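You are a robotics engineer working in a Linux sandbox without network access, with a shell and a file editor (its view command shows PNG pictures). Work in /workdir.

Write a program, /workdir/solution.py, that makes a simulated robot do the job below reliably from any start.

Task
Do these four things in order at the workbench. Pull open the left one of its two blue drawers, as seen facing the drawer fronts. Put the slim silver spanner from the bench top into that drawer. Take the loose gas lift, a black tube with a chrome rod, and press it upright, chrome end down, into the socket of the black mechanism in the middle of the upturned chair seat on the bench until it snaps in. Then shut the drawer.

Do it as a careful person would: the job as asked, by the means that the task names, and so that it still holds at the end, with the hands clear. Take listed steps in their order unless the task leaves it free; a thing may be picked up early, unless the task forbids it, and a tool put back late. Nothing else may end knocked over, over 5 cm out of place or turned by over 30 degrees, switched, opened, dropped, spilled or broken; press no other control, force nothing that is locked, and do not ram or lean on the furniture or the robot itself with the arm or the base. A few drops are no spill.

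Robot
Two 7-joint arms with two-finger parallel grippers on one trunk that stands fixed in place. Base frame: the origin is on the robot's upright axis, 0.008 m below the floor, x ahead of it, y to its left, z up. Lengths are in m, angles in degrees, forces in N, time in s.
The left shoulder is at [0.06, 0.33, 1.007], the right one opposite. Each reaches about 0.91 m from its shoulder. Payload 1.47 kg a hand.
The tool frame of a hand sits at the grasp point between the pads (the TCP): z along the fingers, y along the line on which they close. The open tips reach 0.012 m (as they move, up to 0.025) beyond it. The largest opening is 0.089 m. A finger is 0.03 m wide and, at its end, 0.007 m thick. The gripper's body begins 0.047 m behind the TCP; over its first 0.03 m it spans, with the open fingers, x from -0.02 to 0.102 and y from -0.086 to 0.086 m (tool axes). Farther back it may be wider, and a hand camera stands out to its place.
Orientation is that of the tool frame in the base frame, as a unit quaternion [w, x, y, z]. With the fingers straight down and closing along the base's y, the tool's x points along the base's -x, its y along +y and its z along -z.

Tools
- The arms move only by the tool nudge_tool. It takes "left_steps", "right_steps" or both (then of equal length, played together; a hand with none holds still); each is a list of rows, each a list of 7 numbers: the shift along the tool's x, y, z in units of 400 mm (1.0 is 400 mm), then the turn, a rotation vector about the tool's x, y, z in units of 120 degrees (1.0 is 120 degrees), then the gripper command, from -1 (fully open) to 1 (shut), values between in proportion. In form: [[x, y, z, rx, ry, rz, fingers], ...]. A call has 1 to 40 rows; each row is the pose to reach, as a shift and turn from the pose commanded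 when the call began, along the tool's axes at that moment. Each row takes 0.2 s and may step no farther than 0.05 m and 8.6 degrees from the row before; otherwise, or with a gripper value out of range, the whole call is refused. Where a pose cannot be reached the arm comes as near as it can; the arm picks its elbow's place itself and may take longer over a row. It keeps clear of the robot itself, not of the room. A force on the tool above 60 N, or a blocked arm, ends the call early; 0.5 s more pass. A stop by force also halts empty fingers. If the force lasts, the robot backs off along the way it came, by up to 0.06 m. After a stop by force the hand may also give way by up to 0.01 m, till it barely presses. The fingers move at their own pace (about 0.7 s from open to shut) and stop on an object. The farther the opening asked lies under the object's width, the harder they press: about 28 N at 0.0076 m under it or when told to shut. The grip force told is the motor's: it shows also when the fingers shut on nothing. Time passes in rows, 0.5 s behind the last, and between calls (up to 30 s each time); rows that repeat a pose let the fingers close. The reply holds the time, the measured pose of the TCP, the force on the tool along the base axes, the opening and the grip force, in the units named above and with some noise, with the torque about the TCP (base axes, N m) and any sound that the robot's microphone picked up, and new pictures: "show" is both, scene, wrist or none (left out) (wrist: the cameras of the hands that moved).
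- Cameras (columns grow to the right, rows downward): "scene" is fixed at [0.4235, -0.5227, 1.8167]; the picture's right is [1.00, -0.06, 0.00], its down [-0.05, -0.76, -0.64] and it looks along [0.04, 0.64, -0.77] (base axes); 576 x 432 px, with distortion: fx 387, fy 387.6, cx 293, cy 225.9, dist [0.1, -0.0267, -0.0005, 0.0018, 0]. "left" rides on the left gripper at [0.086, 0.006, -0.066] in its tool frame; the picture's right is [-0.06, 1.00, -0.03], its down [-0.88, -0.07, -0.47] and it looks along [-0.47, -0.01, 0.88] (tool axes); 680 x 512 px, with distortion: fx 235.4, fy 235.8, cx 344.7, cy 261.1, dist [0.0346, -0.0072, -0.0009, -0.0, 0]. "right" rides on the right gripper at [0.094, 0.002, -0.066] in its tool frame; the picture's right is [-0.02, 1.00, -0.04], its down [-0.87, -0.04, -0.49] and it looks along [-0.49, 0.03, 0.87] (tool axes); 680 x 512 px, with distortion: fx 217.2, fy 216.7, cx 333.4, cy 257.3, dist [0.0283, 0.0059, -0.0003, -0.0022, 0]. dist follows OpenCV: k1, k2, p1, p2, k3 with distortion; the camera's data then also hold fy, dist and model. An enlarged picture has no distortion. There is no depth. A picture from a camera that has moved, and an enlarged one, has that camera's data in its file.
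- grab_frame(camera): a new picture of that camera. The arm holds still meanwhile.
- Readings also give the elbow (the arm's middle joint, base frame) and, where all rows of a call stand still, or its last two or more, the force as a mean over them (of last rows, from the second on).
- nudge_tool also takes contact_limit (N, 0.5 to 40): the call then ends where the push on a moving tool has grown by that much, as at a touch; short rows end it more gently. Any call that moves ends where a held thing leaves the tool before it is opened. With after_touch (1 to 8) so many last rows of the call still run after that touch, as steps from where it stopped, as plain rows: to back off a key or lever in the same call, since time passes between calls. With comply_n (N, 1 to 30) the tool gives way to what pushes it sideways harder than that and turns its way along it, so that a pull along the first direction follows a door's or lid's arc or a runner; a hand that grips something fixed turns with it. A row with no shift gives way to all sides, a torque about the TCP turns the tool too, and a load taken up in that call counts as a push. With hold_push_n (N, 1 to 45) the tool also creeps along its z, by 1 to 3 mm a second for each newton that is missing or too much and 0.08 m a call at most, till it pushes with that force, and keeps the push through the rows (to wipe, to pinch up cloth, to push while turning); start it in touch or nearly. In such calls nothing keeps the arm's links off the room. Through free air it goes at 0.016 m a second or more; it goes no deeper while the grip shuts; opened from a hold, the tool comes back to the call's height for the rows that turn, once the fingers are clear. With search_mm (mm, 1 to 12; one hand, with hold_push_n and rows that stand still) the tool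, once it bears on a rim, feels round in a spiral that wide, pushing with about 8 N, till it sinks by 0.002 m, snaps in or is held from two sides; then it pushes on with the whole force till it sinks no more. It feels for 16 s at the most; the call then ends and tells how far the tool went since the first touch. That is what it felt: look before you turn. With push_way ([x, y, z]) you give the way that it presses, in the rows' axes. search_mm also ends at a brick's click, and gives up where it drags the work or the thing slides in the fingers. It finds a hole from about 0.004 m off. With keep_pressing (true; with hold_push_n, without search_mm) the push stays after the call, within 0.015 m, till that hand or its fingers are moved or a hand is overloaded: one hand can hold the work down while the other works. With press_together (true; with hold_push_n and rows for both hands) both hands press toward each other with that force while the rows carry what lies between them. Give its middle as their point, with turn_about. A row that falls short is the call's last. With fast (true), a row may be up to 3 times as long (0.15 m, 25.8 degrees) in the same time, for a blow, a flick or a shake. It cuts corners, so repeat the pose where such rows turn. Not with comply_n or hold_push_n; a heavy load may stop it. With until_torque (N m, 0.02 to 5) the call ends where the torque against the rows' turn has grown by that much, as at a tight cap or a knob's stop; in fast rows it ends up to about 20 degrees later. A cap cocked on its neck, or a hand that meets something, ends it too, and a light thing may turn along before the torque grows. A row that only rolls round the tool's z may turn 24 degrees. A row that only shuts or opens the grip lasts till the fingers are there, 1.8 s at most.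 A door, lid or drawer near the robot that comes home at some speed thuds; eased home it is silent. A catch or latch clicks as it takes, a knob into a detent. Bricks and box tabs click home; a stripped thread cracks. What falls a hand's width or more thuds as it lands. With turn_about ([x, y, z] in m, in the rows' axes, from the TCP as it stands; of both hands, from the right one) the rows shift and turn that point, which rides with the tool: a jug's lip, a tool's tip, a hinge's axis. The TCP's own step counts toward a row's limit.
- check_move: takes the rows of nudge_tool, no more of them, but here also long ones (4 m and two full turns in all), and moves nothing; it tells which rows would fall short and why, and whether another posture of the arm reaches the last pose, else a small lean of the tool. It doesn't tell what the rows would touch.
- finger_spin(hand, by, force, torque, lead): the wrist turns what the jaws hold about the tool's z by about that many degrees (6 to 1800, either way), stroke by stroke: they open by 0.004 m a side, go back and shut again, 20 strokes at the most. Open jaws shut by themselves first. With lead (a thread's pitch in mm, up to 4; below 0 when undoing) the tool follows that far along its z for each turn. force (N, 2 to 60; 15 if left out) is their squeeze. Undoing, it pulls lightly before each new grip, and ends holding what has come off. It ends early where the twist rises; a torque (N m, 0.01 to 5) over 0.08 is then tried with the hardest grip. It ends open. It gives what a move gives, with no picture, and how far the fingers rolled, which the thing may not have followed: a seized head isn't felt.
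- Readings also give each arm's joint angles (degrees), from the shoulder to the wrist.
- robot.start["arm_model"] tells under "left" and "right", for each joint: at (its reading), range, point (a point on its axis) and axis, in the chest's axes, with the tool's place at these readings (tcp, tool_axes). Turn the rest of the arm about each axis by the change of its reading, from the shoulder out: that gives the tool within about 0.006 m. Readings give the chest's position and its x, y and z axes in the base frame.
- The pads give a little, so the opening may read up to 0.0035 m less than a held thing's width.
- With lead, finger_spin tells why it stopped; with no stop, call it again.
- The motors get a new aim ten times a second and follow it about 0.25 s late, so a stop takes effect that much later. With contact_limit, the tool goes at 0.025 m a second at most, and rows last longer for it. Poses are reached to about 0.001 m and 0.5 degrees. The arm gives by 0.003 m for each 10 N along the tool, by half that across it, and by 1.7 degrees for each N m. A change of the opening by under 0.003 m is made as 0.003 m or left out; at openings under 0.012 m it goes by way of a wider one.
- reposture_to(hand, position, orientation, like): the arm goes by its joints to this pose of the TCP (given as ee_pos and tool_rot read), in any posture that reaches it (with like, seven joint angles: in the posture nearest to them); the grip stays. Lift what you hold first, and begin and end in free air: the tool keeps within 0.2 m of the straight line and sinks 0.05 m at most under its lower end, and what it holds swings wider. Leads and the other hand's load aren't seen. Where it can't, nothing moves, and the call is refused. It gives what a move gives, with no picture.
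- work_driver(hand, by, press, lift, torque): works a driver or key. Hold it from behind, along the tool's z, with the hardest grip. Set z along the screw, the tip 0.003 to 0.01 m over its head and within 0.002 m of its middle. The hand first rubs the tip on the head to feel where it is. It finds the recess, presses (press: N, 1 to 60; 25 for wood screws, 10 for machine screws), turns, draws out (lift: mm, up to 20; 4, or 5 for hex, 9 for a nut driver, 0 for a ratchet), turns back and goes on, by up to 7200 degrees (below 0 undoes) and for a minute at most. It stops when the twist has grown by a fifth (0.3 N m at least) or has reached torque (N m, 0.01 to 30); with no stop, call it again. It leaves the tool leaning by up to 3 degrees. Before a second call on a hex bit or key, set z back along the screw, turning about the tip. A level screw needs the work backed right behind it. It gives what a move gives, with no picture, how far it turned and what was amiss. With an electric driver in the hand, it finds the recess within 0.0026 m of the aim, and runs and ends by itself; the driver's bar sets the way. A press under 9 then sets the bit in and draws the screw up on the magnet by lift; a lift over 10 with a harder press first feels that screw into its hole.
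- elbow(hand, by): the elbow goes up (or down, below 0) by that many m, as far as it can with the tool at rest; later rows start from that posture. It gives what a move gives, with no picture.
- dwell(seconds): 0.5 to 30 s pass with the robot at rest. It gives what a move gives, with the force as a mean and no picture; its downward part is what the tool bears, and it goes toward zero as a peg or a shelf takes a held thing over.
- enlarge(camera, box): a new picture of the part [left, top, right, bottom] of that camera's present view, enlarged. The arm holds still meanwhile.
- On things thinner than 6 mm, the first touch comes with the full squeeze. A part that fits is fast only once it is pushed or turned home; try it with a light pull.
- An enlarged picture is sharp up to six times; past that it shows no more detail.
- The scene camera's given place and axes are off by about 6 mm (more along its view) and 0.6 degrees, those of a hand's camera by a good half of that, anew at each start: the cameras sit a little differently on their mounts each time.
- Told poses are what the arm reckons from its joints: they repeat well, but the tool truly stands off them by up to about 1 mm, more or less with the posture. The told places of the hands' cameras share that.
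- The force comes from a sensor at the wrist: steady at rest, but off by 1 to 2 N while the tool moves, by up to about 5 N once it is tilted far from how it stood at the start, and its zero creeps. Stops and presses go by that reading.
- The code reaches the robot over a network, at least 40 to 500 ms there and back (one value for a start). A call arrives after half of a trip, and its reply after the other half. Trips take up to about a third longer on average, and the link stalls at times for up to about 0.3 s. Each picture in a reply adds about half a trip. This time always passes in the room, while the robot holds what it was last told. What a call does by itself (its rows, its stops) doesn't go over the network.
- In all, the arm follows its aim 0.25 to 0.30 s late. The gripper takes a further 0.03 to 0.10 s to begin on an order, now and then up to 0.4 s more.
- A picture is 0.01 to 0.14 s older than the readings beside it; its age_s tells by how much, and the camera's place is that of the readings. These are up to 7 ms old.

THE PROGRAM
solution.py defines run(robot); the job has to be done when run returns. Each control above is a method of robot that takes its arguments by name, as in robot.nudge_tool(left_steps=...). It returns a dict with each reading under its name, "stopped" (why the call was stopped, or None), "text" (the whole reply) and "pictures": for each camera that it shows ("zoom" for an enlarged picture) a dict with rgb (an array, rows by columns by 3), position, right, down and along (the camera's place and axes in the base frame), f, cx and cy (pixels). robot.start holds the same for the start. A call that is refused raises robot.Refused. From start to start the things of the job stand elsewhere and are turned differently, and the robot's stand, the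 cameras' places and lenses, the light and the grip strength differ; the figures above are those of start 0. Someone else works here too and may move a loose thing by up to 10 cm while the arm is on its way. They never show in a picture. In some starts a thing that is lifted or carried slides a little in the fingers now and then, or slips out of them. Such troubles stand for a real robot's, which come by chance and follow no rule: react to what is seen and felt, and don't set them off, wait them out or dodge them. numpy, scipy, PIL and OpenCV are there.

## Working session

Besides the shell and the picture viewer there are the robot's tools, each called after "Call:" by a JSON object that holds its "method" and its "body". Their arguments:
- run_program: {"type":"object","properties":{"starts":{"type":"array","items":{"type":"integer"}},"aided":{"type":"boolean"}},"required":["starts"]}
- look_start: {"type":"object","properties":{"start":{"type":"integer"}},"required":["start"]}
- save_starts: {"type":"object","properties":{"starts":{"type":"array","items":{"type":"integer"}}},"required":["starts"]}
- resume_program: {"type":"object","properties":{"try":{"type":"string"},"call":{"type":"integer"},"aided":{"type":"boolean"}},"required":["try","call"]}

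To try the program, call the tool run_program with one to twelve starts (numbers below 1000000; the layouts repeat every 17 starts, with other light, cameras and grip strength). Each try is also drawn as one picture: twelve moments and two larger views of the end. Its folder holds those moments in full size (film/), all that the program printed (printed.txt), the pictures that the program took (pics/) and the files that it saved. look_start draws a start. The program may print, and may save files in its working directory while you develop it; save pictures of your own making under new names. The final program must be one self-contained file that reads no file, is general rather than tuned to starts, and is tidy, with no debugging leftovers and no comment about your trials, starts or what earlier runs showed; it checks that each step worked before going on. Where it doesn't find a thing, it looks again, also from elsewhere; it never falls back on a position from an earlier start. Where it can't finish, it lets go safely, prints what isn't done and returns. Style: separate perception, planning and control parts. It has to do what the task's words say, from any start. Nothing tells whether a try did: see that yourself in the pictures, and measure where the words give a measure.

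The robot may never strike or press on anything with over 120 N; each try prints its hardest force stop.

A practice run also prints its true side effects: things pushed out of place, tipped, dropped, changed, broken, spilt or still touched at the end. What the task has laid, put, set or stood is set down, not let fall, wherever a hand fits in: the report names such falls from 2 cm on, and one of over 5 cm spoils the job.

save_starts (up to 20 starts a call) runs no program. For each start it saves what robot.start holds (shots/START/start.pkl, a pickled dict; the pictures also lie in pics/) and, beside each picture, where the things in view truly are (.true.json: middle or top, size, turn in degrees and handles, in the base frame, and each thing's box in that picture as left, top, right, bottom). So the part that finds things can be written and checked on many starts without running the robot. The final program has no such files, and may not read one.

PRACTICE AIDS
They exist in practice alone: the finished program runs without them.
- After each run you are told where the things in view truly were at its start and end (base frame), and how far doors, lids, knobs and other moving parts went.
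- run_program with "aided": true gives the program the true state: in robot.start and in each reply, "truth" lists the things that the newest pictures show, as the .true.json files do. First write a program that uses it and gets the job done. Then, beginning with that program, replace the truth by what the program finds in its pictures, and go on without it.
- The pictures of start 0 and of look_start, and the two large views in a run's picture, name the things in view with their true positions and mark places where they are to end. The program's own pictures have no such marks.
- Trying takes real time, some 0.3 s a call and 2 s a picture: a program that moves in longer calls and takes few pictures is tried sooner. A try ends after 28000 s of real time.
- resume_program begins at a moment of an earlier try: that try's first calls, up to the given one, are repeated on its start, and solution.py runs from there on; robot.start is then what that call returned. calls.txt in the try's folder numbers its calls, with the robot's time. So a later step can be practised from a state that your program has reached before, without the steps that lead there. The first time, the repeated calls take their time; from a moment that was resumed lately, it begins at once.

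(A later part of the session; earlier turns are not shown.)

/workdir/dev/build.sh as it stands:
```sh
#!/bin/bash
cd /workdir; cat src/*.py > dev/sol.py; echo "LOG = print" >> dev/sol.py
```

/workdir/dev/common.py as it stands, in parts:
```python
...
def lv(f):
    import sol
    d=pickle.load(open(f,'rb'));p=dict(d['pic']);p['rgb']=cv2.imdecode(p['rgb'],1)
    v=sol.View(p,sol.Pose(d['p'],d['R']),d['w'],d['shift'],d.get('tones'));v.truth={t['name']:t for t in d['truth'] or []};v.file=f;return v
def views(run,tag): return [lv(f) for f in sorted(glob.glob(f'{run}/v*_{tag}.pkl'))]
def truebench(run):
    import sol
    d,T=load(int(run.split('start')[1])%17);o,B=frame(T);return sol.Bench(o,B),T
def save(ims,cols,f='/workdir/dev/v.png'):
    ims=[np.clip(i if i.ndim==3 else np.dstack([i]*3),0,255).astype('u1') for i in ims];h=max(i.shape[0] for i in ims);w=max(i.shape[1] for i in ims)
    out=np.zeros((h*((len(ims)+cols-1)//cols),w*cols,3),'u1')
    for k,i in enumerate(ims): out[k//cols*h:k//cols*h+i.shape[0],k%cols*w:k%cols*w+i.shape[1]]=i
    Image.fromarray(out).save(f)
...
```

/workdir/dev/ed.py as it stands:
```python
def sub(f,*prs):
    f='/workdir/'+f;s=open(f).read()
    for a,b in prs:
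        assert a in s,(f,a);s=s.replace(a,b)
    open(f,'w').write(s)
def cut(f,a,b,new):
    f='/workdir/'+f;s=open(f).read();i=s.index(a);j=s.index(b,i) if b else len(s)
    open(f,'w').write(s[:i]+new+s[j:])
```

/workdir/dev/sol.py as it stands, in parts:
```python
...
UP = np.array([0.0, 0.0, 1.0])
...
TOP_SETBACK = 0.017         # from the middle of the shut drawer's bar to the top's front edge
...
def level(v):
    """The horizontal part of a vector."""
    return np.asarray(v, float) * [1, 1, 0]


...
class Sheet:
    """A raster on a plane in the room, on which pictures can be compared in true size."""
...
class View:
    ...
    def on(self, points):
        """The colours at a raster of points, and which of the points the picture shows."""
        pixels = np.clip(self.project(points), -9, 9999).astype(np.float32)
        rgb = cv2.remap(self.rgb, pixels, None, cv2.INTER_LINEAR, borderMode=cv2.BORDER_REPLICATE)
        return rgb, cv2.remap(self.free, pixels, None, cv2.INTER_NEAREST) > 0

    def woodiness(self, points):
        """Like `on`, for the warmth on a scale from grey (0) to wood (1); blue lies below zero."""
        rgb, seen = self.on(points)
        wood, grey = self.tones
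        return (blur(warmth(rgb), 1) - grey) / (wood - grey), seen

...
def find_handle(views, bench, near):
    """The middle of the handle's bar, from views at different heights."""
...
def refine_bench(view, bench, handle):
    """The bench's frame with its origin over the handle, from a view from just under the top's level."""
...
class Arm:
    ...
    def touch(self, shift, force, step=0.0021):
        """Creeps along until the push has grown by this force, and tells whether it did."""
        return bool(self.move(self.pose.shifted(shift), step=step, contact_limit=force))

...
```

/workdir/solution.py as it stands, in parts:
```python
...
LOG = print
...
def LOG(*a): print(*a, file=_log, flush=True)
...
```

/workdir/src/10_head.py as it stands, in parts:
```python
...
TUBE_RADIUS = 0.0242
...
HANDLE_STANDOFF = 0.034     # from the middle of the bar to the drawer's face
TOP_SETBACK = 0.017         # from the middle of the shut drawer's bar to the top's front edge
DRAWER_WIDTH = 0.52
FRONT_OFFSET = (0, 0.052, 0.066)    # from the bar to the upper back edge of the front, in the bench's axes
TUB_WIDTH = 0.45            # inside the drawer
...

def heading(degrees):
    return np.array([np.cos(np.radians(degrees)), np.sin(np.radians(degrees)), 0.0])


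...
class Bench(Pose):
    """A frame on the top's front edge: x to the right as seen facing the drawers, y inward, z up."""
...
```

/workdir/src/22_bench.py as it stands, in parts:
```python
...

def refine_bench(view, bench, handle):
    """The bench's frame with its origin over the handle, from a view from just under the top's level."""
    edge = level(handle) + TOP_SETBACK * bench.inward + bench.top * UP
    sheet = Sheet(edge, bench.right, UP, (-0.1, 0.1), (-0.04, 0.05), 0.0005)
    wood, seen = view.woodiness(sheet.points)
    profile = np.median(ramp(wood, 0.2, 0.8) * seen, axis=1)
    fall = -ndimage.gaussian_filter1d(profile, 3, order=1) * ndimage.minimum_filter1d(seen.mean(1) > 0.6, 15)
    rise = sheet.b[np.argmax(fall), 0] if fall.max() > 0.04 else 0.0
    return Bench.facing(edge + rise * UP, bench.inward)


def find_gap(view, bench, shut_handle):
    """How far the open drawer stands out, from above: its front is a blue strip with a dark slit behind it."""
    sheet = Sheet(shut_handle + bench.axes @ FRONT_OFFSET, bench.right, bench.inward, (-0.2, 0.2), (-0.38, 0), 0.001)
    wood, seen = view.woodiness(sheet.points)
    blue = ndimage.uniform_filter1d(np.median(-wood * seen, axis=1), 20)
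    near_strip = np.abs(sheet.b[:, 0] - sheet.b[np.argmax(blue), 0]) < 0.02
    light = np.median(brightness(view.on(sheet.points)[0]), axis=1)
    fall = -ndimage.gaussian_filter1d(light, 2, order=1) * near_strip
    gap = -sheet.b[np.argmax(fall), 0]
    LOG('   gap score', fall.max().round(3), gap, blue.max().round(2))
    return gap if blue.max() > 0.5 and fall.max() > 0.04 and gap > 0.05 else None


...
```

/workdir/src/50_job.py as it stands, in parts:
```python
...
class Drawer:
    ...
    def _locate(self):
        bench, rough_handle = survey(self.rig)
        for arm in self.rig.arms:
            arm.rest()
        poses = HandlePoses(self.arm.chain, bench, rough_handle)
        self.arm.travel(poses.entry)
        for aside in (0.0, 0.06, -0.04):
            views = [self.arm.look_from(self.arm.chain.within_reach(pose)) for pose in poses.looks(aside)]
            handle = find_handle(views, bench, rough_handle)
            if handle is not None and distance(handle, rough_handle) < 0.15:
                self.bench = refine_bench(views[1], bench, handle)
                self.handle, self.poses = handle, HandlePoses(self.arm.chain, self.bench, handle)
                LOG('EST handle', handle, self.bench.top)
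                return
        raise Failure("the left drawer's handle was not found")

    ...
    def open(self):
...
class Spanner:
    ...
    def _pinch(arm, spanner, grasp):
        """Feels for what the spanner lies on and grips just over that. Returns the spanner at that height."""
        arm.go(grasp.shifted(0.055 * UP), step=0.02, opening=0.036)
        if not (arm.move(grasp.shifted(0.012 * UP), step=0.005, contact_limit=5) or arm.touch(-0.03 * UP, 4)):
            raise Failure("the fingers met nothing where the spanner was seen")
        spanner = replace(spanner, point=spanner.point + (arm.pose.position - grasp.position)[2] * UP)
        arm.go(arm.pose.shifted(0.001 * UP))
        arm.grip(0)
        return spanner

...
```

```bash
cd /workdir && cat src/24_things.py src/25_seat.py src/26_socket.py src/40_arm.py
```

```text
SPANNER_SHAPE = [(-0.07, 0, 0.006, 0.011, 0.018), (0, 0.07, 0.006, 0.011, 0.018)]
SPANNER_WITH_SHADOW = [(-0.085, 0, 0.007, 0.018, 0.024), (0, 0.085, 0.007, 0.018, 0.024)]
LIFT_SHAPE = [(0, 0.13, 0.023, 0.028, 0.04), (-0.15, 0, 0.005, 0.013, 0.026)]


def find_shape(mask_of, sheet, shape, least):
    """The place and direction at which a shape fits best, first on the whole sheet and then finely."""
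    for angles in (np.arange(0, 360, 4.0), np.arange(-4, 4.1, 0.25)):
        mask = mask_of(sheet)
        scores = np.array([match_shape(mask, sheet, shape, angle) for angle in angles])
        k, row, column = peak(scores)
        bar = Bar(sheet.points[row, column], sheet.direction(angles[k]))
        sheet = Sheet(bar.point, bar.along, np.cross(UP, bar.along), (-0.18, 0.18), (-0.06, 0.06), 0.001)
    LOG('   shape', least, scores.max().round(2), bar)
    return bar if scores.max() > least else None


def find_on_top(view, bench, shape, height, least, lift=None):
    """A long thing that is not of the wood's colour, with its axis so high over the top, off the lift."""
    def not_wood(sheet):
        wood, seen = view.woodiness(sheet.points)
        nearby = ndimage.grey_closing(blur(wood, 0.003 / sheet.cell), int(0.08 / sheet.cell))   # glare pales it
        if lift is not None:
            along, across, _ = np.abs(lift.frame.to_local(sheet.points)).transpose(2, 0, 1)
            seen &= (along > ROD_LENGTH) | (across > TUBE_RADIUS)
        return np.where(seen, ramp(wood / np.clip(nearby, 0.35, 1), 0.75, 0.35), 0.5)

    sheet = Sheet(bench.to_base([0, 0, height]), bench.right, bench.inward, (-0.7, 0.5), (-0.1, 0.5), 0.0025)
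    return find_shape(not_wood, sheet, shape, least)


def find_lift(view, bench):
    """The lying gas lift: the point where the rod leaves the tube, and the direction into the tube."""
    bar = find_on_top(view, bench, LIFT_SHAPE, TUBE_RADIUS, 0.68)
    if bar is None:
        return None
    steps = np.arange(-0.05, 0.05, 0.001)
    flanks = bar.frame.to_base(grid(steps, TUBE_RADIUS * np.array([-0.8, -0.7, 0.7, 0.8]), [0]))
    light = brightness(view.on(flanks.reshape(len(steps), -1, 3))[0]).mean(1)
    end = bar.point + steps[np.argmin(ndimage.gaussian_filter1d(light, 2, order=1))] * bar.along
    sight, flank_height = view.position - end, 0.66 * TUBE_RADIUS
    return Bar(end + (TUBE_BEVEL + flank_height * abs(sight @ bar.along) / sight[2]) * bar.along, bar.along)


def find_spanner(view, bench, lift):
    """The middle of the spanner on the bench top. The lift's rod looks much like it and is left out."""
    return find_on_top(view, bench, SPANNER_SHAPE, 0.003, 0.62, lift)


def find_spanner_in_drawer(view, before, bench, drawer):
    """The middle of the spanner on the drawer's floor: the long thing that an earlier view did not show."""
    def changed(sheet):
        now, then = (np.log(blur(each.on(sheet.points)[0], 0.001 / sheet.cell) + 8) for each in (view, before))
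        now -= blur(now - then, 0.025 / sheet.cell)
        window = np.ones((round(0.004 / sheet.cell) | 1,) * 2)
        change = np.maximum(now - cv2.dilate(then, window), cv2.erode(then, window) - now).max(-1)
        change *= bench.to_local(sheet.points)[..., 1] < 0.035      # the top hides the rest
        return ramp(cv2.dilate(change, window) / max(np.percentile(change, 99.5), 0.2), 0.25, 0.5)

    return find_shape(changed, floor_sheet(drawer.shifted(0.003 * UP)), SPANNER_WITH_SHADOW, 0.45)


def tube_outline(view, tube):
    """Points on both edges of the tube as a camera sees it, and the surface's normals there."""
    sight = view.position - tube.point
    sight = sight - tube.along * (sight @ tube.along)
    sine = min(TUBE_RADIUS / np.linalg.norm(sight), 1)
    sides = sine * unit(sight) + np.sqrt(1 - sine ** 2) * np.outer([-1, 1], np.cross(tube.along, unit(sight)))
    axis = tube.point + np.outer(np.linspace(0.15, 0.7, 60) * TUBE_LENGTH, tube.along)
    outward = np.repeat(sides, len(axis), 0)
    return np.tile(axis, (2, 1)) + TUBE_RADIUS * outward, outward


def tube_contrast(view, light, tube):
    """How clearly the picture shows a dark tube just there (1 at best)."""
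    points, outward = tube_outline(view, tube)
    pixels, normals = view.normals(points, tube.along, outward)
    step = pick(light, pixels + 8 * normals) - pick(light, pixels - 8 * normals)
    seen = view.on(points[None])[1][0]
    return np.tanh(step / 0.3)[seen].sum() / max(seen.sum(), 30)


def find_tube_end(view, tube):
    """The held tube, slid along its axis to where the picture shows the rim of its end."""
    toward = unit(np.cross(tube.along, np.cross(view.position - tube.point, tube.along)))
    spokes = np.array([turn(tube.along, degrees) @ toward for degrees in range(-70, 71, 4)])
    slides = np.arange(-0.06, 0.03, 0.0005)
    rims = tube.point + slides[:, None, None] * tube.along + TUBE_RADIUS * spokes
    pixels, normals = view.normals(rims, np.cross(tube.along, spokes), -tube.along)
    light = blur(brightness(view.rgb), 0.7)
    step = np.abs(pick(light, pixels + 1.5 * normals) - pick(light, pixels - 1.5 * normals))
    shown = (pixels < view.size - 3).all(-1)
    score = (np.sqrt(np.tanh(step / 0.2)) * shown).sum(1) / np.maximum(shown.sum(1), len(spokes) / 2)
    LOG('   tube end', slides[np.argmax(score)].round(4), score.max().round(2), np.median(score).round(2), score[np.abs(slides - slides[np.argmax(score)]) > 0.007].max().round(2))
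    return Bar(tube.point + slides[np.argmax(score)] * tube.along, tube.along) if score.max() > 0.7 else tube


def find_held_lift(view, expected):
    """The lift in the hand, turned and shifted from where it is expected until it fits the tube's edges."""
    hand = view.hand
    across = np.array([hand.axes[:, 1], unit(np.cross(expected.along, hand.axes[:, 1]))])

    def moved(aside, deeper, lean_aside, lean_deeper):
        return Bar(expected.point + [aside, deeper] @ across,
                   unit(expected.along + [lean_aside, lean_deeper] @ across))

    def misfit(values):
        pixels = view.project(tube_outline(view, moved(*values))[0])
        return ((pixels - edge) * normals).sum(1)[clear]

    def clears_gripper(values):
        tube = moved(*values).seen_from(hand)
        return (tube.point + TUBE_LENGTH / 2 * tube.along)[2] > TUBE_RADIUS - GRIPPER_BACK

    light = blur(brightness(view.rgb), 1)
    guesses = grid([0], np.arange(-0.016, 0.0161, 0.001), [0], np.arange(-0.4, 0.41, 0.02))
    values = max(filter(clears_gripper, guesses), key=lambda guess: tube_contrast(view, light, moved(*guess)))
    for reach in (12, 6, 3):
        points, outward = tube_outline(view, moved(*values))
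        pixels, normals = view.normals(points, moved(*values).along, outward)
        edge, contrast = view.edges(pixels, normals, reach)
        clear = (contrast > 0.2) & view.on(points[None])[1][0]
        if clear.reshape(2, -1).sum(1).min() < 12:
            return None
        values = best_fit(misfit, values, [0.001, 0.001, 0.01, 0.01], "cauchy")
    return find_tube_end(view, moved(*values)) if np.median(np.abs(misfit(values))) < 0.6 else None


def find_seat(views, bench):
    """The middle of the seat's upper face, roughly: the big square over the bench that is dark in all views."""
    best = (0.45, None)
    for height in np.arange(0.06, 0.36, 0.02):
        sheet = Sheet(bench.to_base([0, 0, height]), bench.right, bench.inward, (-1, 1.2), (-0.1, 1.2), 0.01)
        dark, looks = 0, 0
        for view in views:
            rgb, seen = view.on(sheet.points)
            light = rgb.mean(-1) / np.percentile(view.rgb[::4, ::4].mean(-1), 85)
            dark, looks = dark + ramp(light, 0.7, 0.5) * seen, looks + seen
        ring = np.max(np.abs(sheet.stencil(SEAT_WIDTH / 2 + 0.1)), 0)
        inside, outside = (correlate(dark, share(part)) / (correlate(looks, share(part)) + 0.1)
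                           for part in (ring < SEAT_WIDTH / 2, ring >= SEAT_WIDTH / 2))
        score = (inside - 0.7 * outside) * (sheet.b > 0.15)
        if score.max() > best[0]:
            best = (score.max(), sheet.points[peak(score)])
    return best[1]


def hole_contrast(view, sheet, radius):
    """For each place on a level sheet, how much darker a disc there is than its rim."""
    rgb, seen = view.on(sheet.points)
    light = np.minimum(brightness(rgb), np.median(brightness(view.rgb[::8, ::8])))
    beyond = np.hypot(*sheet.stencil(radius + 0.004)) - radius
    template = share((beyond > 0) & (beyond < 0.003)) - share((beyond < 0) & (beyond > -10 * sheet.cell))
    return correlate(light, template) * (correlate(seen, share(beyond < 0.003)) > 0.99)


def find_socket(views, seat):
    """The middle of the socket's mouth, roughly: the black disc that all views show over the seat's middle."""
    best = (0.3, None)
    for height in np.arange(-0.03, 0.15, 0.003):
        sheet = Sheet.around(seat + height * UP, 0.13, 0.0015)
        score = np.min([hole_contrast(view, sheet, SOCKET_RADIUS) for view in views], 0)
        if score.max() > best[0]:
            best = (score.max(), sheet.points[peak(score)])
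    return best[1]


def fit_socket(views, rough):
    """The middle of the socket's mouth, where the lines of sight meet; the nearer views count for more."""
    sheet = Sheet.around(rough, 0.04, 0.00025)
    rows, values = [], []
    for view in views:
        score = np.max([hole_contrast(view, sheet, SOCKET_RADIUS * k) for k in np.arange(0.9, 1.11, 0.02)], 0)
        if score.max() < 0.3:
            return None
        sight = unit(sheet.points[peak(score)] - view.position)
        rows.append((np.eye(3) - np.outer(sight, sight)) / distance(view.hand.position, rough))
        values.append(rows[-1] @ view.position)
    return np.linalg.lstsq(np.vstack(rows), np.concatenate(values), rcond=None)[0]


# ======================================================================================================
# Control
# ======================================================================================================

class Failure(Exception):
    """A step did not work."""


class Rig:
    """The link to the robot: its newest readings, the sounds heard, and the scene camera."""

    def __init__(self, robot):
        self.robot = robot
        self.readings = robot.start
        self.sounds = []
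        self.right, self.left = self.arms = Arm(self, "right"), Arm(self, "left")

    def act(self, tool, **arguments):
        self.readings = getattr(self.robot, tool)(**arguments)
        if self.readings.get("heard"):
            self.sounds.append(str(self.readings["heard"]))
        return self.readings["stopped"]

    def picture(self, camera):
        return self.robot.grab_frame(camera=camera)["pictures"][camera]

    def pictures(self):
        return {camera: self.picture(camera) for camera in ("scene", "left", "right")}

    def enlarged(self, camera, view, centre, width):
        """An enlarged picture that spans at least this width round a point."""
        height = np.clip(view.focal[1] * width / max((centre - view.position) @ view.axes[:, 2], 0.01),
                         view.size[1] / 6, view.size[1] - 2)
        half = view.size * height / view.size[1] / 2
        middle = np.clip(view.project(centre), half, view.size - half)
        box = [int(v) for v in (*(middle - half), *(middle + half))]
        return self.robot.enlarge(camera=camera, box=box)["pictures"]["zoom"]


class Arm:
    """One arm with its gripper and camera."""

    def __init__(self, rig, name):
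        self.rig, self.name = rig, name
        start = rig.readings
        chest = Pose(np.array(start["chest position"]), np.array(start["chest axes"]).T)
        self.chain = Chain(start["arm_model"][name], chest)
        self.asked_opening = 0.0 if self.reading("grasp_force") > 10 else min(self.opening, FULL_OPENING)
        self.mount_shift, self.tones = np.zeros(3), None

    def reading(self, key):
        return np.array(self.rig.readings[f"{self.name}_{key}"], float)

    @property
    def pose(self):
        return Pose(self.reading("ee_pos"), Rotation.from_quat(np.roll(self.reading("tool_rot"), -1)).as_matrix())

    @property
    def opening(self):
        return float(self.reading("width"))

    @property
    def joints(self):
        return self.reading("joint angles")

    def view(self, picture):
        return View(picture, self.pose, self.opening, self.mount_shift, self.tones)

    def calibrate(self, picture):
        """Takes the camera's tones and its true place from a picture of the bench and the open fingers."""
        view = View(picture, self.pose)
        self.tones, shift = view.tones, find_mount_shift([view])
        if shift is not None:
            self.mount_shift = shift

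    def look(self):
        return self.view(self.rig.picture(self.name))

    def look_from(self, pose):
        self.go(pose, eased=True)
        return self.look()

    def look_closer(self, view, centre, width):
        return self.view(self.rig.enlarged(self.name, view, centre, width))

    def _rows(self, poses):
        now = self.pose
        fingers = np.clip(1 - 2 * self.asked_opening / FULL_OPENING, -1, 1)
        rows = [[*now.to_local(pose.position) / 0.4,
                 *Rotation.from_matrix(now.axes.T @ pose.axes).as_rotvec(degrees=True) / 120, fingers]
                for pose in poses]
        return {f"{self.name}_steps": np.array(rows).tolist()}

    def follow(self, poses, **options):
        """Goes through the poses, one a row. Returns why it was stopped, or None."""
        for first in range(0, len(poses), 40):
            if first and distance(self.pose.position, poses[first - 1].position) > 0.012:
                return "the arm fell short"
            stopped = self.rig.act("nudge_tool", **self._rows(poses[first:first + 40]), **options)
            if stopped:
                return stopped
        return None

    def move(self, *way, step=0.035, turn_step=7, eased=False, opening=None, **options):
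        """Goes straight from one pose of the way to the next. Returns why it was stopped, or None."""
        if opening is not None:
            self.asked_opening = opening
        legs = zip((self.pose, *way), way)
        return self.follow([pose for leg in legs for pose in between(*leg, step, turn_step, eased)], **options)

    def go(self, *way, **options):
        """A move that has to arrive."""
        stopped = self.move(*way, **options)
        if stopped or distance(self.pose.position, way[-1].position) > 0.015:
            raise Failure(f"the {self.name} hand did not get where it should: {stopped or 'out of reach'}")

    def touch(self, shift, force, step=0.0021):
        """Creeps along until the push has grown by this force, and tells whether it did."""
        return bool(self.move(self.pose.shifted(shift), step=step, contact_limit=force))

    def press(self, pose, force):
        """Presses down with this force, and keeps over the pose and as it is turned."""
        self.follow([pose.at_height(self.pose.position[2])] * 10, hold_push_n=force,
                    push_way=(-UP @ self.pose.axes).tolist())

    def grip(self, opening, **options):
        return self.move(self.pose, opening=opening, **options)

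    def holds(self, width):
        return self.asked_opening == 0 and abs(self.opening - width) < 0.005

    def can_reach(self, *poses):
        return "every row is in reach" in self.rig.robot.check_move(**self._rows(poses))["text"]

    def travel(self, pose, joints=None):
        """Goes through free air to a pose, and into the given or a relaxed posture if there is a way to it."""
        if joints is None and (joints := self.chain.posture(pose)) is None:
            raise Failure(f"a pose is out of the {self.name} arm's reach")
        goal = dict(hand=self.name, position=pose.position.tolist(),
                    orientation=np.roll(Rotation.from_matrix(pose.axes).as_quat(), 1).tolist())
        for wish in (dict(like=joints.tolist()), {}):
            with suppress(self.rig.robot.Refused):
                if stopped := self.rig.act("reposture_to", **goal, **wish):
                    raise Failure(f"the {self.name} arm was stopped on its way: {stopped}")
                return
        self.go(pose, eased=True)

    def unlock_elbow(self):
        """Brings back an elbow that has gone through its straight; the arm cannot follow rows from there."""
        joints = self.joints
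        if joints[3] < ELBOW_STRAIGHT:
            joints[3] = ELBOW_STRAIGHT + 40
            self.travel(self.pose, joints)

    def rest(self):
        """Rises clear of the work and goes to the rest pose with open fingers."""
        home = rest_pose(self.chain)
        if self.pose.position[2] < home.position[2] - 0.25:
            self.move(self.chain.within_reach(self.pose.at_height(home.position[2] - 0.22)), step=0.025)
        if self.asked_opening < FULL_OPENING - 0.002:
            self.grip(FULL_OPENING)
        if distance(self.pose.position, home.position) > 0.02:
            self.travel(home)
```

```bash
cd /workdir && cat src/30_plan.py; grep -h "EST handle" runs/0{18,20,21}_*/log.txt | sed 's/[][]/ /g' | awk '{printf "%.4f ", $6-$5}'
```

```text
# ======================================================================================================
# Planning
# ======================================================================================================

class Chain:
    """An arm's kinematics."""

    def __init__(self, model, chest):
        self.rest = np.radians(model["at"])
        self.limits = np.radians(model["range"]) + [0.08, -0.08]
        self.points = chest.to_base(model["point"])
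        self.directions = unit(model["axis"]) @ chest.axes.T
        self.tool = Pose(chest.to_base(model["tcp"]), chest.axes @ np.array(model["tool_axes"]).T)
        self.shoulder, elbow, wrist = self.points[[0, 3, 5]]
        self.length = distance(self.shoulder, elbow) + distance(elbow, wrist)
        offset = self.tool.to_local(wrist)
        self.wrist_back, self.wrist_aside = -offset[2], np.hypot(*offset[:2])

    def slack(self, pose):
        """How much farther the arm could stretch at this pose; below zero the pose is out of reach."""
        x, y, z = pose.to_local(self.shoulder)
        return self.length - np.hypot(z + self.wrist_back, np.hypot(x, y) - self.wrist_aside)

    def outward(self, point):
        return unit(level(point - self.shoulder))

    def within_reach(self, pose):
        """The pose, drawn toward the shoulder as far as the arm needs it."""
        for _ in range(4):
            pose = pose.shifted(-max(0.015 - self.slack(pose), 0) * self.outward(pose.position))
        return pose

    def forward(self, joints):
        """For rows of joint angles: the TCP, the tool's axes, and each joint's point and direction."""
        rotation, shift = np.tile(np.eye(3), (len(joints), 1, 1)), np.zeros((len(joints), 3))
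        points, directions = [], []
        for point, direction, angle in zip(self.points, self.directions, (joints - self.rest).T):
            points.append(rotation @ point + shift)
            directions.append(rotation @ direction)
            rotation = rotation @ Rotation.from_rotvec(angle[:, None] * direction).as_matrix()
            shift = points[-1] - rotation @ point
        return (rotation @ self.tool.position + shift, rotation @ self.tool.axes,
                np.stack(points, 1), np.stack(directions, 1))

    def posture(self, pose):
        """Joint angles for a pose with the elbow high and the joints far from their ends, or None."""
        joints = 0.7 * np.random.default_rng(0).uniform(*self.limits.T, (120, 7))
        for _ in range(70):
            tcp, axes, points, directions = self.forward(joints)
            twist = Rotation.from_matrix(pose.axes @ axes.transpose(0, 2, 1)).as_rotvec()
            error = np.hstack([pose.position - tcp, 0.3 * twist])
            effect = np.concatenate([np.cross(directions, tcp[:, None] - points), 0.3 * directions], 2)
            damped = effect.transpose(0, 2, 1) @ effect + 2e-4 * np.eye(6)
            step = (effect @ np.linalg.solve(damped, error[..., None]))[..., 0]
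            step /= np.maximum(1, np.abs(step).max(1, keepdims=True) / 0.4)
            joints = np.clip(joints + step, *self.limits.T)
        reached = np.linalg.norm(error, axis=1) < 0.002
        strain = ((2 * (joints - self.limits.mean(1)) / np.ptp(self.limits, axis=1)) ** 2).sum(1)
        best = np.argmin(strain - 3 * points[:, 3, 2] + 1e3 * ~reached)
        return np.degrees(joints[best]) if reached[best] else None


def pitched(forward, degrees):
    """Tool axes that point forward and down by so many degrees, with the camera on the upper side."""
    c, s = heading(degrees)[:2]
    return tool_axes(c * forward - s * UP, s * forward + c * UP)


def between(start, end, step, turn_step, eased=False):
    """Poses on the straight way from one pose to another, no farther apart than the steps."""
    twist = np.degrees(Rotation.from_matrix(start.axes.T @ end.axes).magnitude())
    count = max(distance(start.position, end.position) / step, twist / turn_step)
    parts = np.linspace(0, 1, int(np.ceil(count * (1.5 if eased else 1) + 1e-6)) + 1)[1:]
    return [start.toward(end, part * part * (3 - 2 * part) if eased else part) for part in parts]


def hand_hull():
    """Points round the gripper, its camera and the wrist (tool axes), with the fingers a third open."""
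    boxes = [((-0.015, 0.015), 0.03, (-0.015, 0.025)), ((-0.02, 0.02), 0.057, (-0.06, -0.015)),
             ((-0.04, 0.04), 0.05, (-0.08, -0.045)), ((-0.065, 0.05), 0.05, (-0.2, -0.08)),
             ((0.04, 0.115), 0.04, (-0.1, -0.05))]
    return np.vstack([grid(x, [-y, y], np.linspace(*z, 8)) for x, y, z in boxes])


def rest_pose(chain, degrees=None):
    """High ahead of the arm's own shoulder and clear of the other arm, looking down along a heading."""
    forward = heading(10 * np.sign(chain.shoulder[1]))
    facing = forward if degrees is None else heading(degrees)
    return Pose(chain.shoulder + 0.38 * forward + 0.16 * UP, pitched(facing, 70))


class HandlePoses:
    """The hand's poses at the drawer: it comes from above, with the fingers closing across the bar.

    The wrist is swung aside, away from the robot's stand, as far as the arm's reach allows.
    """

    def __init__(self, chain, bench, shut_handle):
        self.bench, self.shut_handle = bench, shut_handle
        corners = [shut_handle + bench.axes @ [side * DRAWER_WIDTH / 2, HANDLE_STANDOFF, 0] for side in (-1, 1)]
        room = min(corner[0] for corner in corners) - STAND_FRONT - 0.02
        self.pull = min(0.245, room / max(bench.inward[0], 0.1))
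        for degrees in range(18, -13, -2):
            self.swing = np.tan(np.radians(degrees)) * bench.right
            if chain.slack(self.facing(shut_handle - self.pull * bench.inward, 0.05)) > 0.05:
                break
        self.entry = self.facing(shut_handle - 0.12 * bench.inward + 0.27 * UP, pitch=35)

    def facing(self, point, away=0.0, pitch=45):
        axes = tool_axes(pitched(self.bench.inward, pitch)[:, 2] - self.swing, -self.bench.right)
        return Pose(point - away * axes[:, 2], axes)

    def looks(self, aside):
        """A high and a low pose to see the handle from; the low one has the camera just under the top's level."""
        return [self.facing(self.shut_handle + self.bench.axes @ [aside, -0.14, up], pitch=pitch)
                for up, pitch in ((0.135, 35), (0.03, 30))]


def drawer_look(bench, drawer):
    return Pose(drawer.to_base([0, 0.03, 0.32]), pitched(bench.inward, 75))


def top_looks(chain, bench):
    """Poses that show the front part of the bench top, the stretch over the drawer first."""
    for along, inward in ((0, 0.15), (-0.25, 0.12), (0.2, 0.2), (-0.1, 0.02), (-0.5, 0.2)):
        spot = bench.to_base([along, inward, 0])
        outward = chain.outward(spot)
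        yield chain.within_reach(Pose(spot - 0.13 * outward + 0.3 * UP, pitched(outward, 65)))


def seat_looks(chain, bench, swing):
    """Two poses high over the bench, well apart, that look across it."""
    return [Pose(chain.shoulder + 0.5 * turn(UP, degrees) @ bench.inward,
                 pitched(turn(UP, 0.3 * degrees - 15) @ bench.inward, 35)).at_height(bench.top + 0.55)
            for degrees in (swing - 45, swing)]


def socket_looks(chain, socket):
    """A flat and a steep view of the socket from near by."""
    outward = chain.outward(socket)
    return [chain.within_reach(Pose(socket - back * outward + up * UP, pitched(outward, pitch)))
            for back, up, pitch in ((0.17, 0.1, 15), (0.05, 0.13, 10))]


def spanner_grasp(spanner, forward, lean):
    """Fingers across the shank with their tips at its underside, leaning so that they point forward."""
    axes = pitched(spanner.along * np.copysign(1, spanner.along @ forward), 90 - lean)
    tips = spanner.point + (FINGER_HALF_WIDTH * abs(axes[2, 0]) - 0.003) * UP
    return Pose(tips - tip_reach(SPANNER_WIDTH) * axes[:, 2], axes)


def room_in_drawer(bench, drawer, points, a=0.0, b=0.0):
    """How far points (drawer's frame, shifted by a and b) keep from its walls and from the top over it."""
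    edge, top = drawer.to_local(bench.position)[1:]
    x, y, z = points.T
    low, under_top = z < TUB_HEIGHT + 0.01, z < top + 0.01
    return np.min([a + x[low].min() + TUB_WIDTH / 2, TUB_WIDTH / 2 - a - x[low].max(),
                   b + y[low].min(), edge - b - y[under_top].max()], 0)


def grasps_in_drawer(spanner, bench, drawer):
    """The grasps on the spanner for which the drawer has room, the roomiest and straightest first."""
    grasps = []
    for side, lean, aside in grid([-1, 1], range(-20, 41, 10), [-0.03, -0.015, 0, 0.015, 0.03]):
        shank = replace(spanner, point=spanner.point + aside * spanner.along)
        grasp = spanner_grasp(shank, side * spanner.along, lean)
        room = room_in_drawer(bench, drawer, drawer.to_local(grasp.to_base(hand_hull())))
        if room > 0.002:
            grasps.append((min(room, 0.02) - 2e-4 * abs(lean) - 0.2 * abs(aside), grasp))
    return [grasp for _, grasp in sorted(grasps, key=lambda entry: -entry[0])]


def lift_grasps(lift):
    """Grasps on the tube near its balance point with the camera on the tube's side, the straightest first."""
    for lean, roll in ((0, 0), (10, 0), (10, 12), (10, -12), (20, 0), (20, 15), (20, -15), (-8, 15), (-8, -15)):
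        axes = turn(lift.along, roll) @ pitched(lift.along, 90 - lean)
        tips = grid([-FINGER_HALF_WIDTH, FINGER_HALF_WIDTH], np.array([-1, 1]) * (TUBE_RADIUS + FINGER_THICKNESS),
                    [tip_reach(2 * TUBE_RADIUS)])
        back = (-(tips @ axes[2]).min() + 0.004 - TUBE_RADIUS) / -axes[2, 2]
        yield Pose(lift.point + TUBE_GRIP * lift.along - back * axes[:, 2], axes)


def carried(hand, source, target):
    """Where the hand has to be to bring what it holds from one frame to another."""
    return Pose(target.to_base(source.to_local(hand.position)), target.axes @ source.axes.T @ hand.axes)


def spanner_places(hand, spanner, bench, drawer, sheet, clutter):
    """Hand poses that lay the held spanner on the drawer's floor, clear of its walls, the freest first."""
    ends = grid([-SPANNER_LENGTH / 2, SPANNER_LENGTH / 2], [-0.015, 0.015], [0])
    body = np.vstack([spanner.frame.to_local(hand.to_base(hand_hull())), ends])
    places = []
    for degrees in (*range(-30, 31, 10), *range(150, 211, 10)):
        along, across = np.abs(sheet.stencil(SPANNER_LENGTH / 2 + 0.02, degrees))
        footprint = (along < SPANNER_LENGTH / 2 + 0.01) & (across < 0.018)
        fingers = (along < 0.022) & (across < 0.028)
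        room = room_in_drawer(bench, drawer, body @ turn(UP, degrees).T, sheet.a, sheet.b)
        cost = (correlate(clutter, share(footprint) + share(fingers))
                + 0.03 * ramp(room, 0.035, 0.01) + 2e-4 * abs((degrees + 90) % 180 - 90) + 9 * (room < 0.01))
        if cost.min() < 2:
            target = Bar(sheet.points[peak(-cost)] + 0.003 * UP, sheet.direction(degrees))
            places.append((cost.min(), carried(hand, spanner.frame, target.frame)))
    return [pose for _, pose in sorted(places, key=lambda place: place[0])]


def spanner_ways(hand, spanner, place, bench, lift):
    """Ways from the grasp to just over the place, in two parts: low over the top, then down into the drawer.

    The first way turns the spanner wholly over the top, where it cannot fall far; the others ask less reach.
    """
    inside = bench.to_local(spanner.point)[1]
    off_lift = -np.copysign(0.02, spanner.along @ bench.inward) * spanner.along * (inside > 0)
    to_edge = -max(inside - 0.045, 0) * bench.inward
    along, across, _ = np.abs(lift.frame.to_local(spanner.point + to_edge))
    near_lift = max(along - TUBE_LENGTH, across - TUBE_RADIUS) < SPANNER_LENGTH / 2 + 0.02
    rise = bench.top - spanner.point[2] + 0.02 + 2 * TUBE_RADIUS * near_lift
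    turning = hand.shifted(to_edge + rise * UP)
    for part in (1, 0.7, 0.4, 0):
        yield ([hand.shifted(off_lift + 0.003 * UP), turning, Pose(turning.position, hand.toward(place, part).axes)],
               [place.at_height(turning.position[2]), place.shifted(0.035 * UP)])


def upright_pose(held, tip, outward):
    """The hand's pose that stands the held lift (tool frame) upright on this point, reaching outward."""
    source = Pose(held.point - ROD_LENGTH * held.along, tool_axes(held.along, UP))
    return carried(Pose(np.zeros(3), np.eye(3)), source, Pose(tip, tool_axes(UP, outward)))


def probe_spots(socket, outward):
    """Where to try the rod's tip: the socket as it was seen, then two rings round that."""
    return [socket] + [socket + radius * turn(UP, degrees) @ outward
                       for radius, step in ((0.005, 60), (0.01, 30)) for degrees in range(0, 360, step)]


0.1101 0.1078 0.1050 0.1086 0.1104 0.1113 0.1099 0.1054 0.1059 0.1074 0.1069 0.1074 0.1139 0.1059 0.1055 0.1058 0.1120 0.1078 0.1077 0.1106 0.1078 0.1094 0.1130 0.1093 0.1120 0.1274 0.1052 
```

```bash
cd /workdir/dev && bash build.sh >/dev/null 2>&1; cat > t30.py <<'E'
from common import *
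import sol,sys
from sol import *
sol.LOG=lambda *a:None
ims=[]
for run in sorted(sum([glob.glob('/workdir/runs/'+a) for a in sys.argv[1:]],[])):
    B,T=truebench(run);h=np.array(T['tool drawer']['handles'][0])
    fs=sorted(glob.glob(run+'/v*look_from-_locate-*.pkl'))[:2]
    if len(fs)<2: continue
    vs=[lv(f) for f in fs]
    p=find_handle(vs,B,h)
    edge = level(p) + TOP_SETBACK * B.inward + B.top * UP
    sheet = Sheet(edge, B.right, UP, (-0.1, 0.1), (-0.04, 0.05), 0.0005)
    wood, seen = vs[1].woodiness(sheet.points)
    rgb=vs[1].on(sheet.points)[0]
    b=refine_bench(vs[1],B,p)
    print(run[14:],'top err',round((b.top-B.top)*1000,1),'handle err',round((p[2]-h[2])*1000,1),'true drop',round(B.top-h[2],4), 'cam',round(vs[1].position[2]-B.top,3))
    ims+=[vs[1].rgb,np.vstack([rgb[::-1],np.dstack([(wood*200)[::-1]]*3)])]
save(ims[-2:],2)
E
OMP_NUM_THREADS=1 python t30.py '018*' '020*' 021_start83
```

```text
018_start46 top err -0.5 handle err 1.0 true drop 0.11 cam -0.027
018_start48 top err -2.5 handle err -1.0 true drop 0.11 cam -0.035
018_start50 top err -5.0 handle err 1.4 true drop 0.11 cam -0.061
018_start53 top err -2.5 handle err 1.6 true drop 0.111 cam -0.037
018_start59 top err 0.0 handle err 0.8 true drop 0.111 cam -0.026
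018_start61 top err -1.5 handle err -1.0 true drop 0.111 cam -0.028
020_start52 top err -2.0 handle err -1.0 true drop 0.111 cam -0.037
020_start55 top err -4.5 handle err 0.0 true drop 0.11 cam -0.053
020_start57 top err -4.5 handle err 1.0 true drop 0.111 cam -0.065
020_start62 top err -2.5 handle err -0.5 true drop 0.11 cam -0.049
020_start64 top err -2.0 handle err 1.6 true drop 0.111 cam -0.037
020_start66 top err -4.0 handle err -0.4 true drop 0.111 cam -0.045
020_start70 top err 3.5 handle err 1.6 true drop 0.111 cam -0.016
020_start71 top err -4.5 handle err 0.0 true drop 0.11 cam -0.05
020_start80 top err -5.5 handle err -0.5 true drop 0.11 cam -0.055
020_start82 top err -4.5 handle err -0.5 true drop 0.11 cam -0.057
021_start83 top err 15.5 handle err 0.0 true drop 0.111 cam 0.002
```

View /workdir/dev/v.png

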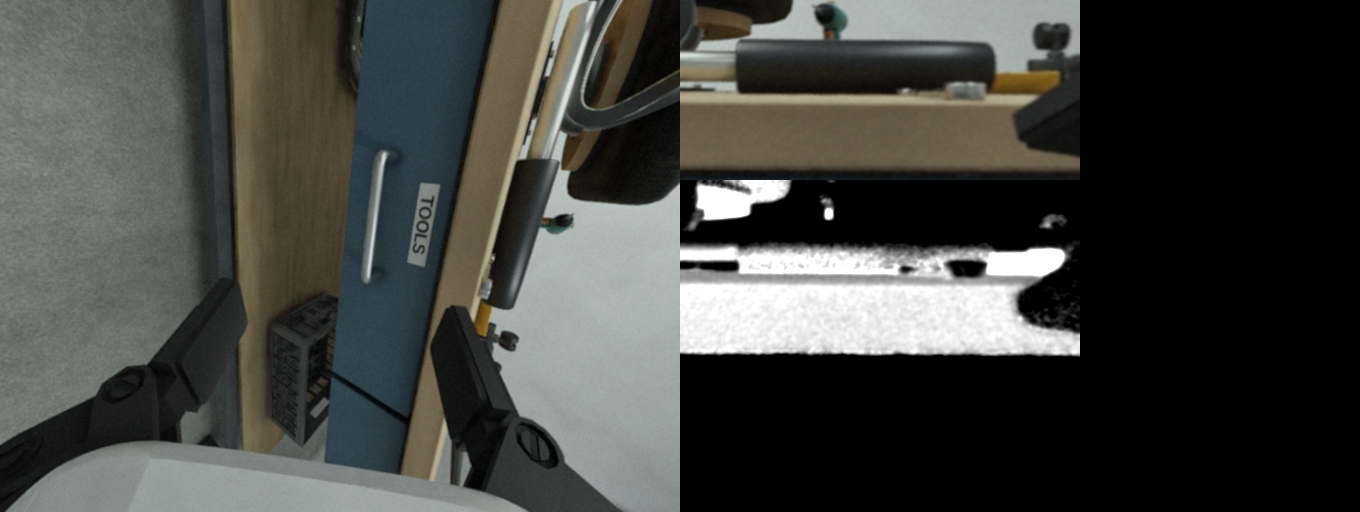

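```bash
cd /workdir/dev && cat ed.py && python - <<'E'
from ed import *
import re
s=open('/workdir/src/22_bench.py').read()
a=s.index('def refine_bench');b=s.index('def find_gap')
open('/workdir/src/22_bench.py','w').write(s[:a]+s[b:])
sub('src/10_head.py',("TOP_SETBACK = 0.017         # from the middle of the shut drawer's bar to the top's front edge\n",""),
 ("FRONT_OFFSET = (0,","EDGE_OFFSET = (0, 0.017, 0.110)     # from the shut drawer's bar to the top's front edge, in the bench's axes\nFRONT_OFFSET = (0,"))
sub('src/50_job.py',("self.bench = refine_bench(views[1], bench, handle)","self.bench = Bench(handle + bench.axes @ EDGE_OFFSET, bench.axes)"),
 ("arm.touch(-0.03 * UP, 4)","arm.touch(-0.04 * UP, 4)"))
sub('src/30_plan.py',("A high and a low pose to see the handle from; the low one has the camera just under the top's level.","A high and a low pose to see the handle from."),
 ("+ 0.004 - TUBE_RADIUS","+ 0.003 - TUBE_RADIUS"))
E
cd /workdir; grep -n "angle_between\|TOP_SETBACK\|refine_bench" src/*.py; cat dev/build.sh dev/mk.sh; grep -n "LOG" src/*.py; python -c "import pyflakes; print('pf')"; python -c "import vulture" 
```

```text
def sub(f,*prs):
    f='/workdir/'+f;s=open(f).read()
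    for a,b in prs:
        assert a in s,(f,a);s=s.replace(a,b)
    open(f,'w').write(s)
def cut(f,a,b,new):
    f='/workdir/'+f;s=open(f).read();i=s.index(a);j=s.index(b,i) if b else len(s)
    open(f,'w').write(s[:i]+new+s[j:])
src/10_head.py:68:def angle_between(a, b):
#!/bin/bash
cd /workdir; cat src/*.py > dev/sol.py; echo "LOG = print" >> dev/sol.py
#!/bin/bash
cd /workdir; bash dev/build.sh; cat dev/sol.py dev/hook.py $1 > solution.py; python -m pyflakes dev/sol.py 2>/dev/null; python -m py_compile solution.py
src/22_bench.py:73:    LOG('   handle score', score.max().round(2), score[np.abs(sheet.b - sheet.b[peak(score)]) > 0.015].max().round(2))
src/22_bench.py:97:    LOG('   gap score', fall.max().round(3), gap, blue.max().round(2))
src/24_things.py:14:    LOG('   shape', least, scores.max().round(2), bar)
src/24_things.py:94:    LOG('   tube end', slides[np.argmax(score)].round(4), score.max().round(2), np.median(score).round(2), score[np.abs(slides - slides[np.argmax(score)]) > 0.007].max().round(2))
src/50_job.py:41:                LOG('EST handle', handle, self.bench.top)
src/50_job.py:115:        LOG('EST gap', self.gap)
src/50_job.py:290:            LOG('EST socket', self.socket)
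src/50_job.py:313:        LOG('   held', seen and seen.seen_from(self.arm.pose))
src/50_job.py:338:            LOG('EST depth', depth, arm.pose.position - upright_pose(self.held, self.socket, self.outward).position)
src/50_job.py:381:            LOG('TROUBLE', trouble)Traceback (most recent call last):
  File "<string>", line 1, in <module>
    import pyflakes; print('pf')
    ^^^^^^^^^^^^^^^
ModuleNotFoundError: No module named 'pyflakes'
Traceback (most recent call last):
  File "<string>", line 1, in <module>
    import vulture
ModuleNotFoundError: No module named 'vulture'
```

```bash
cd /workdir/dev && python - <<'E'
from ed import *
cut('src/10_head.py','def angle_between','def heading','')
E
cat > final.py <<'E'
import glob,re,ast,collections
s=''.join(open(f).read() for f in sorted(glob.glob('/workdir/src/*.py')))
s=''.join(l for l in s.splitlines(True) if not l.strip().startswith('LOG(')).rstrip()+'\n'
open('/workdir/solution.py','w').write(s)
t=ast.parse(s);used=collections.Counter()
for n in ast.walk(t):
    if isinstance(n,ast.Name) and isinstance(n.ctx,ast.Load): used[n.id]+=1
    if isinstance(n,ast.Attribute) and isinstance(n.ctx,ast.Load): used[n.attr]+=1
for n in ast.walk(t):
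    if isinstance(n,(ast.FunctionDef,ast.ClassDef)) and not used[n.name] and not n.name.startswith('__') and n.name!='run': print('unused def',n.name)
    if isinstance(n,ast.alias) and not used[n.asname or n.name]: print('unused import',n.name)
    if isinstance(n,ast.Attribute) and isinstance(n.ctx,ast.Store) and not used[n.attr]: print('unused attr',n.attr)
    if isinstance(n,ast.FunctionDef):
        loads={m.id for m in ast.walk(n) if isinstance(m,ast.Name) and isinstance(m.ctx,ast.Load)}
        for m in ast.walk(n):
            k=m.id if isinstance(m,ast.Name) and isinstance(m.ctx,ast.Store) else m.arg if isinstance(m,ast.arg) else None
            if k and k not in loads and k not in('_','self','cls'): print('unused local',n.name,k)
for n in t.body:
    if isinstance(n,ast.Assign) and not used[n.targets[0].id]: print('unused const',n.targets[0].id)
import builtins
defined={m.id for m in ast.walk(t) if isinstance(m,ast.Name) and isinstance(m.ctx,ast.Store)}|{m.arg for m in ast.walk(t) if isinstance(m,ast.arg)}|{m.name for m in ast.walk(t) if isinstance(m,(ast.FunctionDef,ast.ClassDef,ast.ExceptHandler))}|{m.asname or m.name for m in ast.walk(t) if isinstance(m,ast.alias)}|set(dir(builtins))
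for m in ast.walk(t):
    if isinstance(m,ast.Name) and m.id not in defined: print('UNDEFINED',m.id)
for i,l in enumerate(s.splitlines(),1):
    if len(l)>120 or l!=l.rstrip(): print('line',i,len(l))
print(len(s.splitlines()),'lines','blank runs',len(re.findall(r'\n{4,}',s)))
E
python final.py; bash mk.sh
```

```text
1449 lines blank runs 0
```

Call:
{"method": "run_program", "body": {"starts": [83,57,70], "aided": true}}

```text
start 83: the program ran to its end; ended at 239 s after 94 calls; force stops 0; side effects: none; picture: runs/022_start83/film.png
truly, at the start (base frame, m): tool drawer middle [0.694, 0.319, 0.622], slid to 0.0 (shut 0.0, open 0.36); spanner middle [0.67, 0.21, 0.751], turned 44.0 degrees; tilt mechanism middle [0.753, 0.79, 0.982], turned -42.0 degrees
truly, at the end (base frame, m): tool drawer middle [0.694, 0.319, 0.622], slid to 0.0 (shut 0.0, open 0.36); spanner middle [0.65, 0.27, 0.597], turned -52.0 degrees; tilt mechanism middle [0.753, 0.79, 0.982], turned -42.0 degrees; left-hand loop armrest middle [0.531, 0.662, 0.873], turned -42.0 degrees
truly, parts that move: tool drawer slides from 0 (shut) to 360 (open) mm: 0 at the start, 0 to 232.7 on the way, 0 at the end; gas lift tube of the bench seat slides from -100 (shut) to 0 (open) mm: -0 at the start, -0 to -0 on the way, -0 at the end; third swivel hood of the base turns from 0 (shut) to 360 (open) degrees: -0 at the start, -0 to -0 on the way, -0 at the end; third twin wheel of the base turns from 0 (shut) to 360 (open) degrees: -0 at the start, -0 to -0 on the way, -0 at the end; tension knob of the bench seat turns from 0 (shut) to 1440 (open) degrees: 360 at the start, 360 to 360 on the way, 360 at the end; turntable turns from 0 (shut) to 360 (open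) degrees: -0 at the start, -0 to -0 on the way, 0 at the end; height lever of the bench seat turns from 0 (shut) to 7 (open) degrees: -0 at the start, -0 to -0 on the way, -0 at the end; driver bit turns from 0 (shut) to 360 (open) degrees: -0 at the start, -0 to -0 on the way, -0 at the end
All four steps are done.

start 57: the program ran to its end; ended at 230 s after 94 calls; force stops 0; side effects: none; picture: runs/022_start57/film.png
truly, at the start (base frame, m): tool drawer middle [0.718, 0.194, 0.62], slid to 0.0 (shut 0.0, open 0.36); spanner middle [0.68, 0.075, 0.749], turned 25.0 degrees; tilt mechanism middle [0.855, 0.648, 0.98], turned -51.0 degrees
truly, at the end (base frame, m): tool drawer middle [0.718, 0.194, 0.62], slid to 0.0 (shut 0.0, open 0.36); spanner middle [0.763, 0.082, 0.595], turned 120.0 degrees; tilt mechanism middle [0.855, 0.648, 0.98], turned -52.0 degrees; left-hand loop armrest middle [0.614, 0.56, 0.871], turned -52.0 degrees
truly, parts that move: tool drawer slides from 0 (shut) to 360 (open) mm: 0 at the start, 0 to 237.3 on the way, 0 at the end; gas lift tube of the bench seat slides from -100 (shut) to 0 (open) mm: -0 at the start, -0 to -0 on the way, -0 at the end; tension knob of the bench seat turns from 0 (shut) to 1440 (open) degrees: 360 at the start, 360 to 360 on the way, 360 at the end; turntable turns from 0 (shut) to 360 (open) degrees: -0 at the start, -0.2 to -0 on the way, -0.2 at the end; height lever of the bench seat turns from 0 (shut) to 7 (open) degrees: -0 at the start, -0 to -0 on the way, -0 at the end
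All four steps are done.

start 70: the program ran to its end; ended at 236 s after 94 calls; force stops 0; side effects: none; picture: runs/022_start70/film.png
truly, at the start (base frame, m): tool drawer middle [0.733, 0.205, 0.624], slid to 0.0 (shut 0.0, open 0.36); spanner middle [0.695, 0.084, 0.753], turned 43.0 degrees; tilt mechanism middle [0.857, 0.664, 0.984], turned -50.0 degrees
truly, at the end (base frame, m): tool drawer middle [0.733, 0.205, 0.624], slid to 0.0 (shut 0.0, open 0.36); spanner middle [0.708, 0.153, 0.599], turned -49.0 degrees; tilt mechanism middle [0.857, 0.664, 0.984], turned -50.0 degrees; left-hand loop armrest middle [0.619, 0.569, 0.875], turned -50.0 degrees
truly, parts that move: tool drawer slides from 0 (shut) to 360 (open) mm: 0 at the start, 0 to 240.6 on the way, 0 at the end; gas lift tube of the bench seat slides from -100 (shut) to 0 (open) mm: -0 at the start, -0 to -0 on the way, -0 at the end; third swivel hood of the base turns from 0 (shut) to 360 (open) degrees: -0 at the start, -0 to -0 on the way, -0 at the end; third twin wheel of the base turns from 0 (shut) to 360 (open) degrees: 0 at the start, 0 to 0 on the way, 0 at the end; tension knob of the bench seat turns from 0 (shut) to 1440 (open) degrees: 360 at the start, 360 to 360 on the way, 360 at the end; turntable turns from 0 (shut) to 360 (open) degrees: -0 at the start, -0.2 to -0 on the way, -0.2 at the end; height lever of the bench seat turns from 0 (shut) to 7 (open) degrees: -0 at the start, -0 to -0 on the way, -0 at the end; driver bit turns from 0 (shut) to 360 (open) degrees: -0 at the start, -0 to -0 on the way, -0 at the end
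All four steps are done.
```

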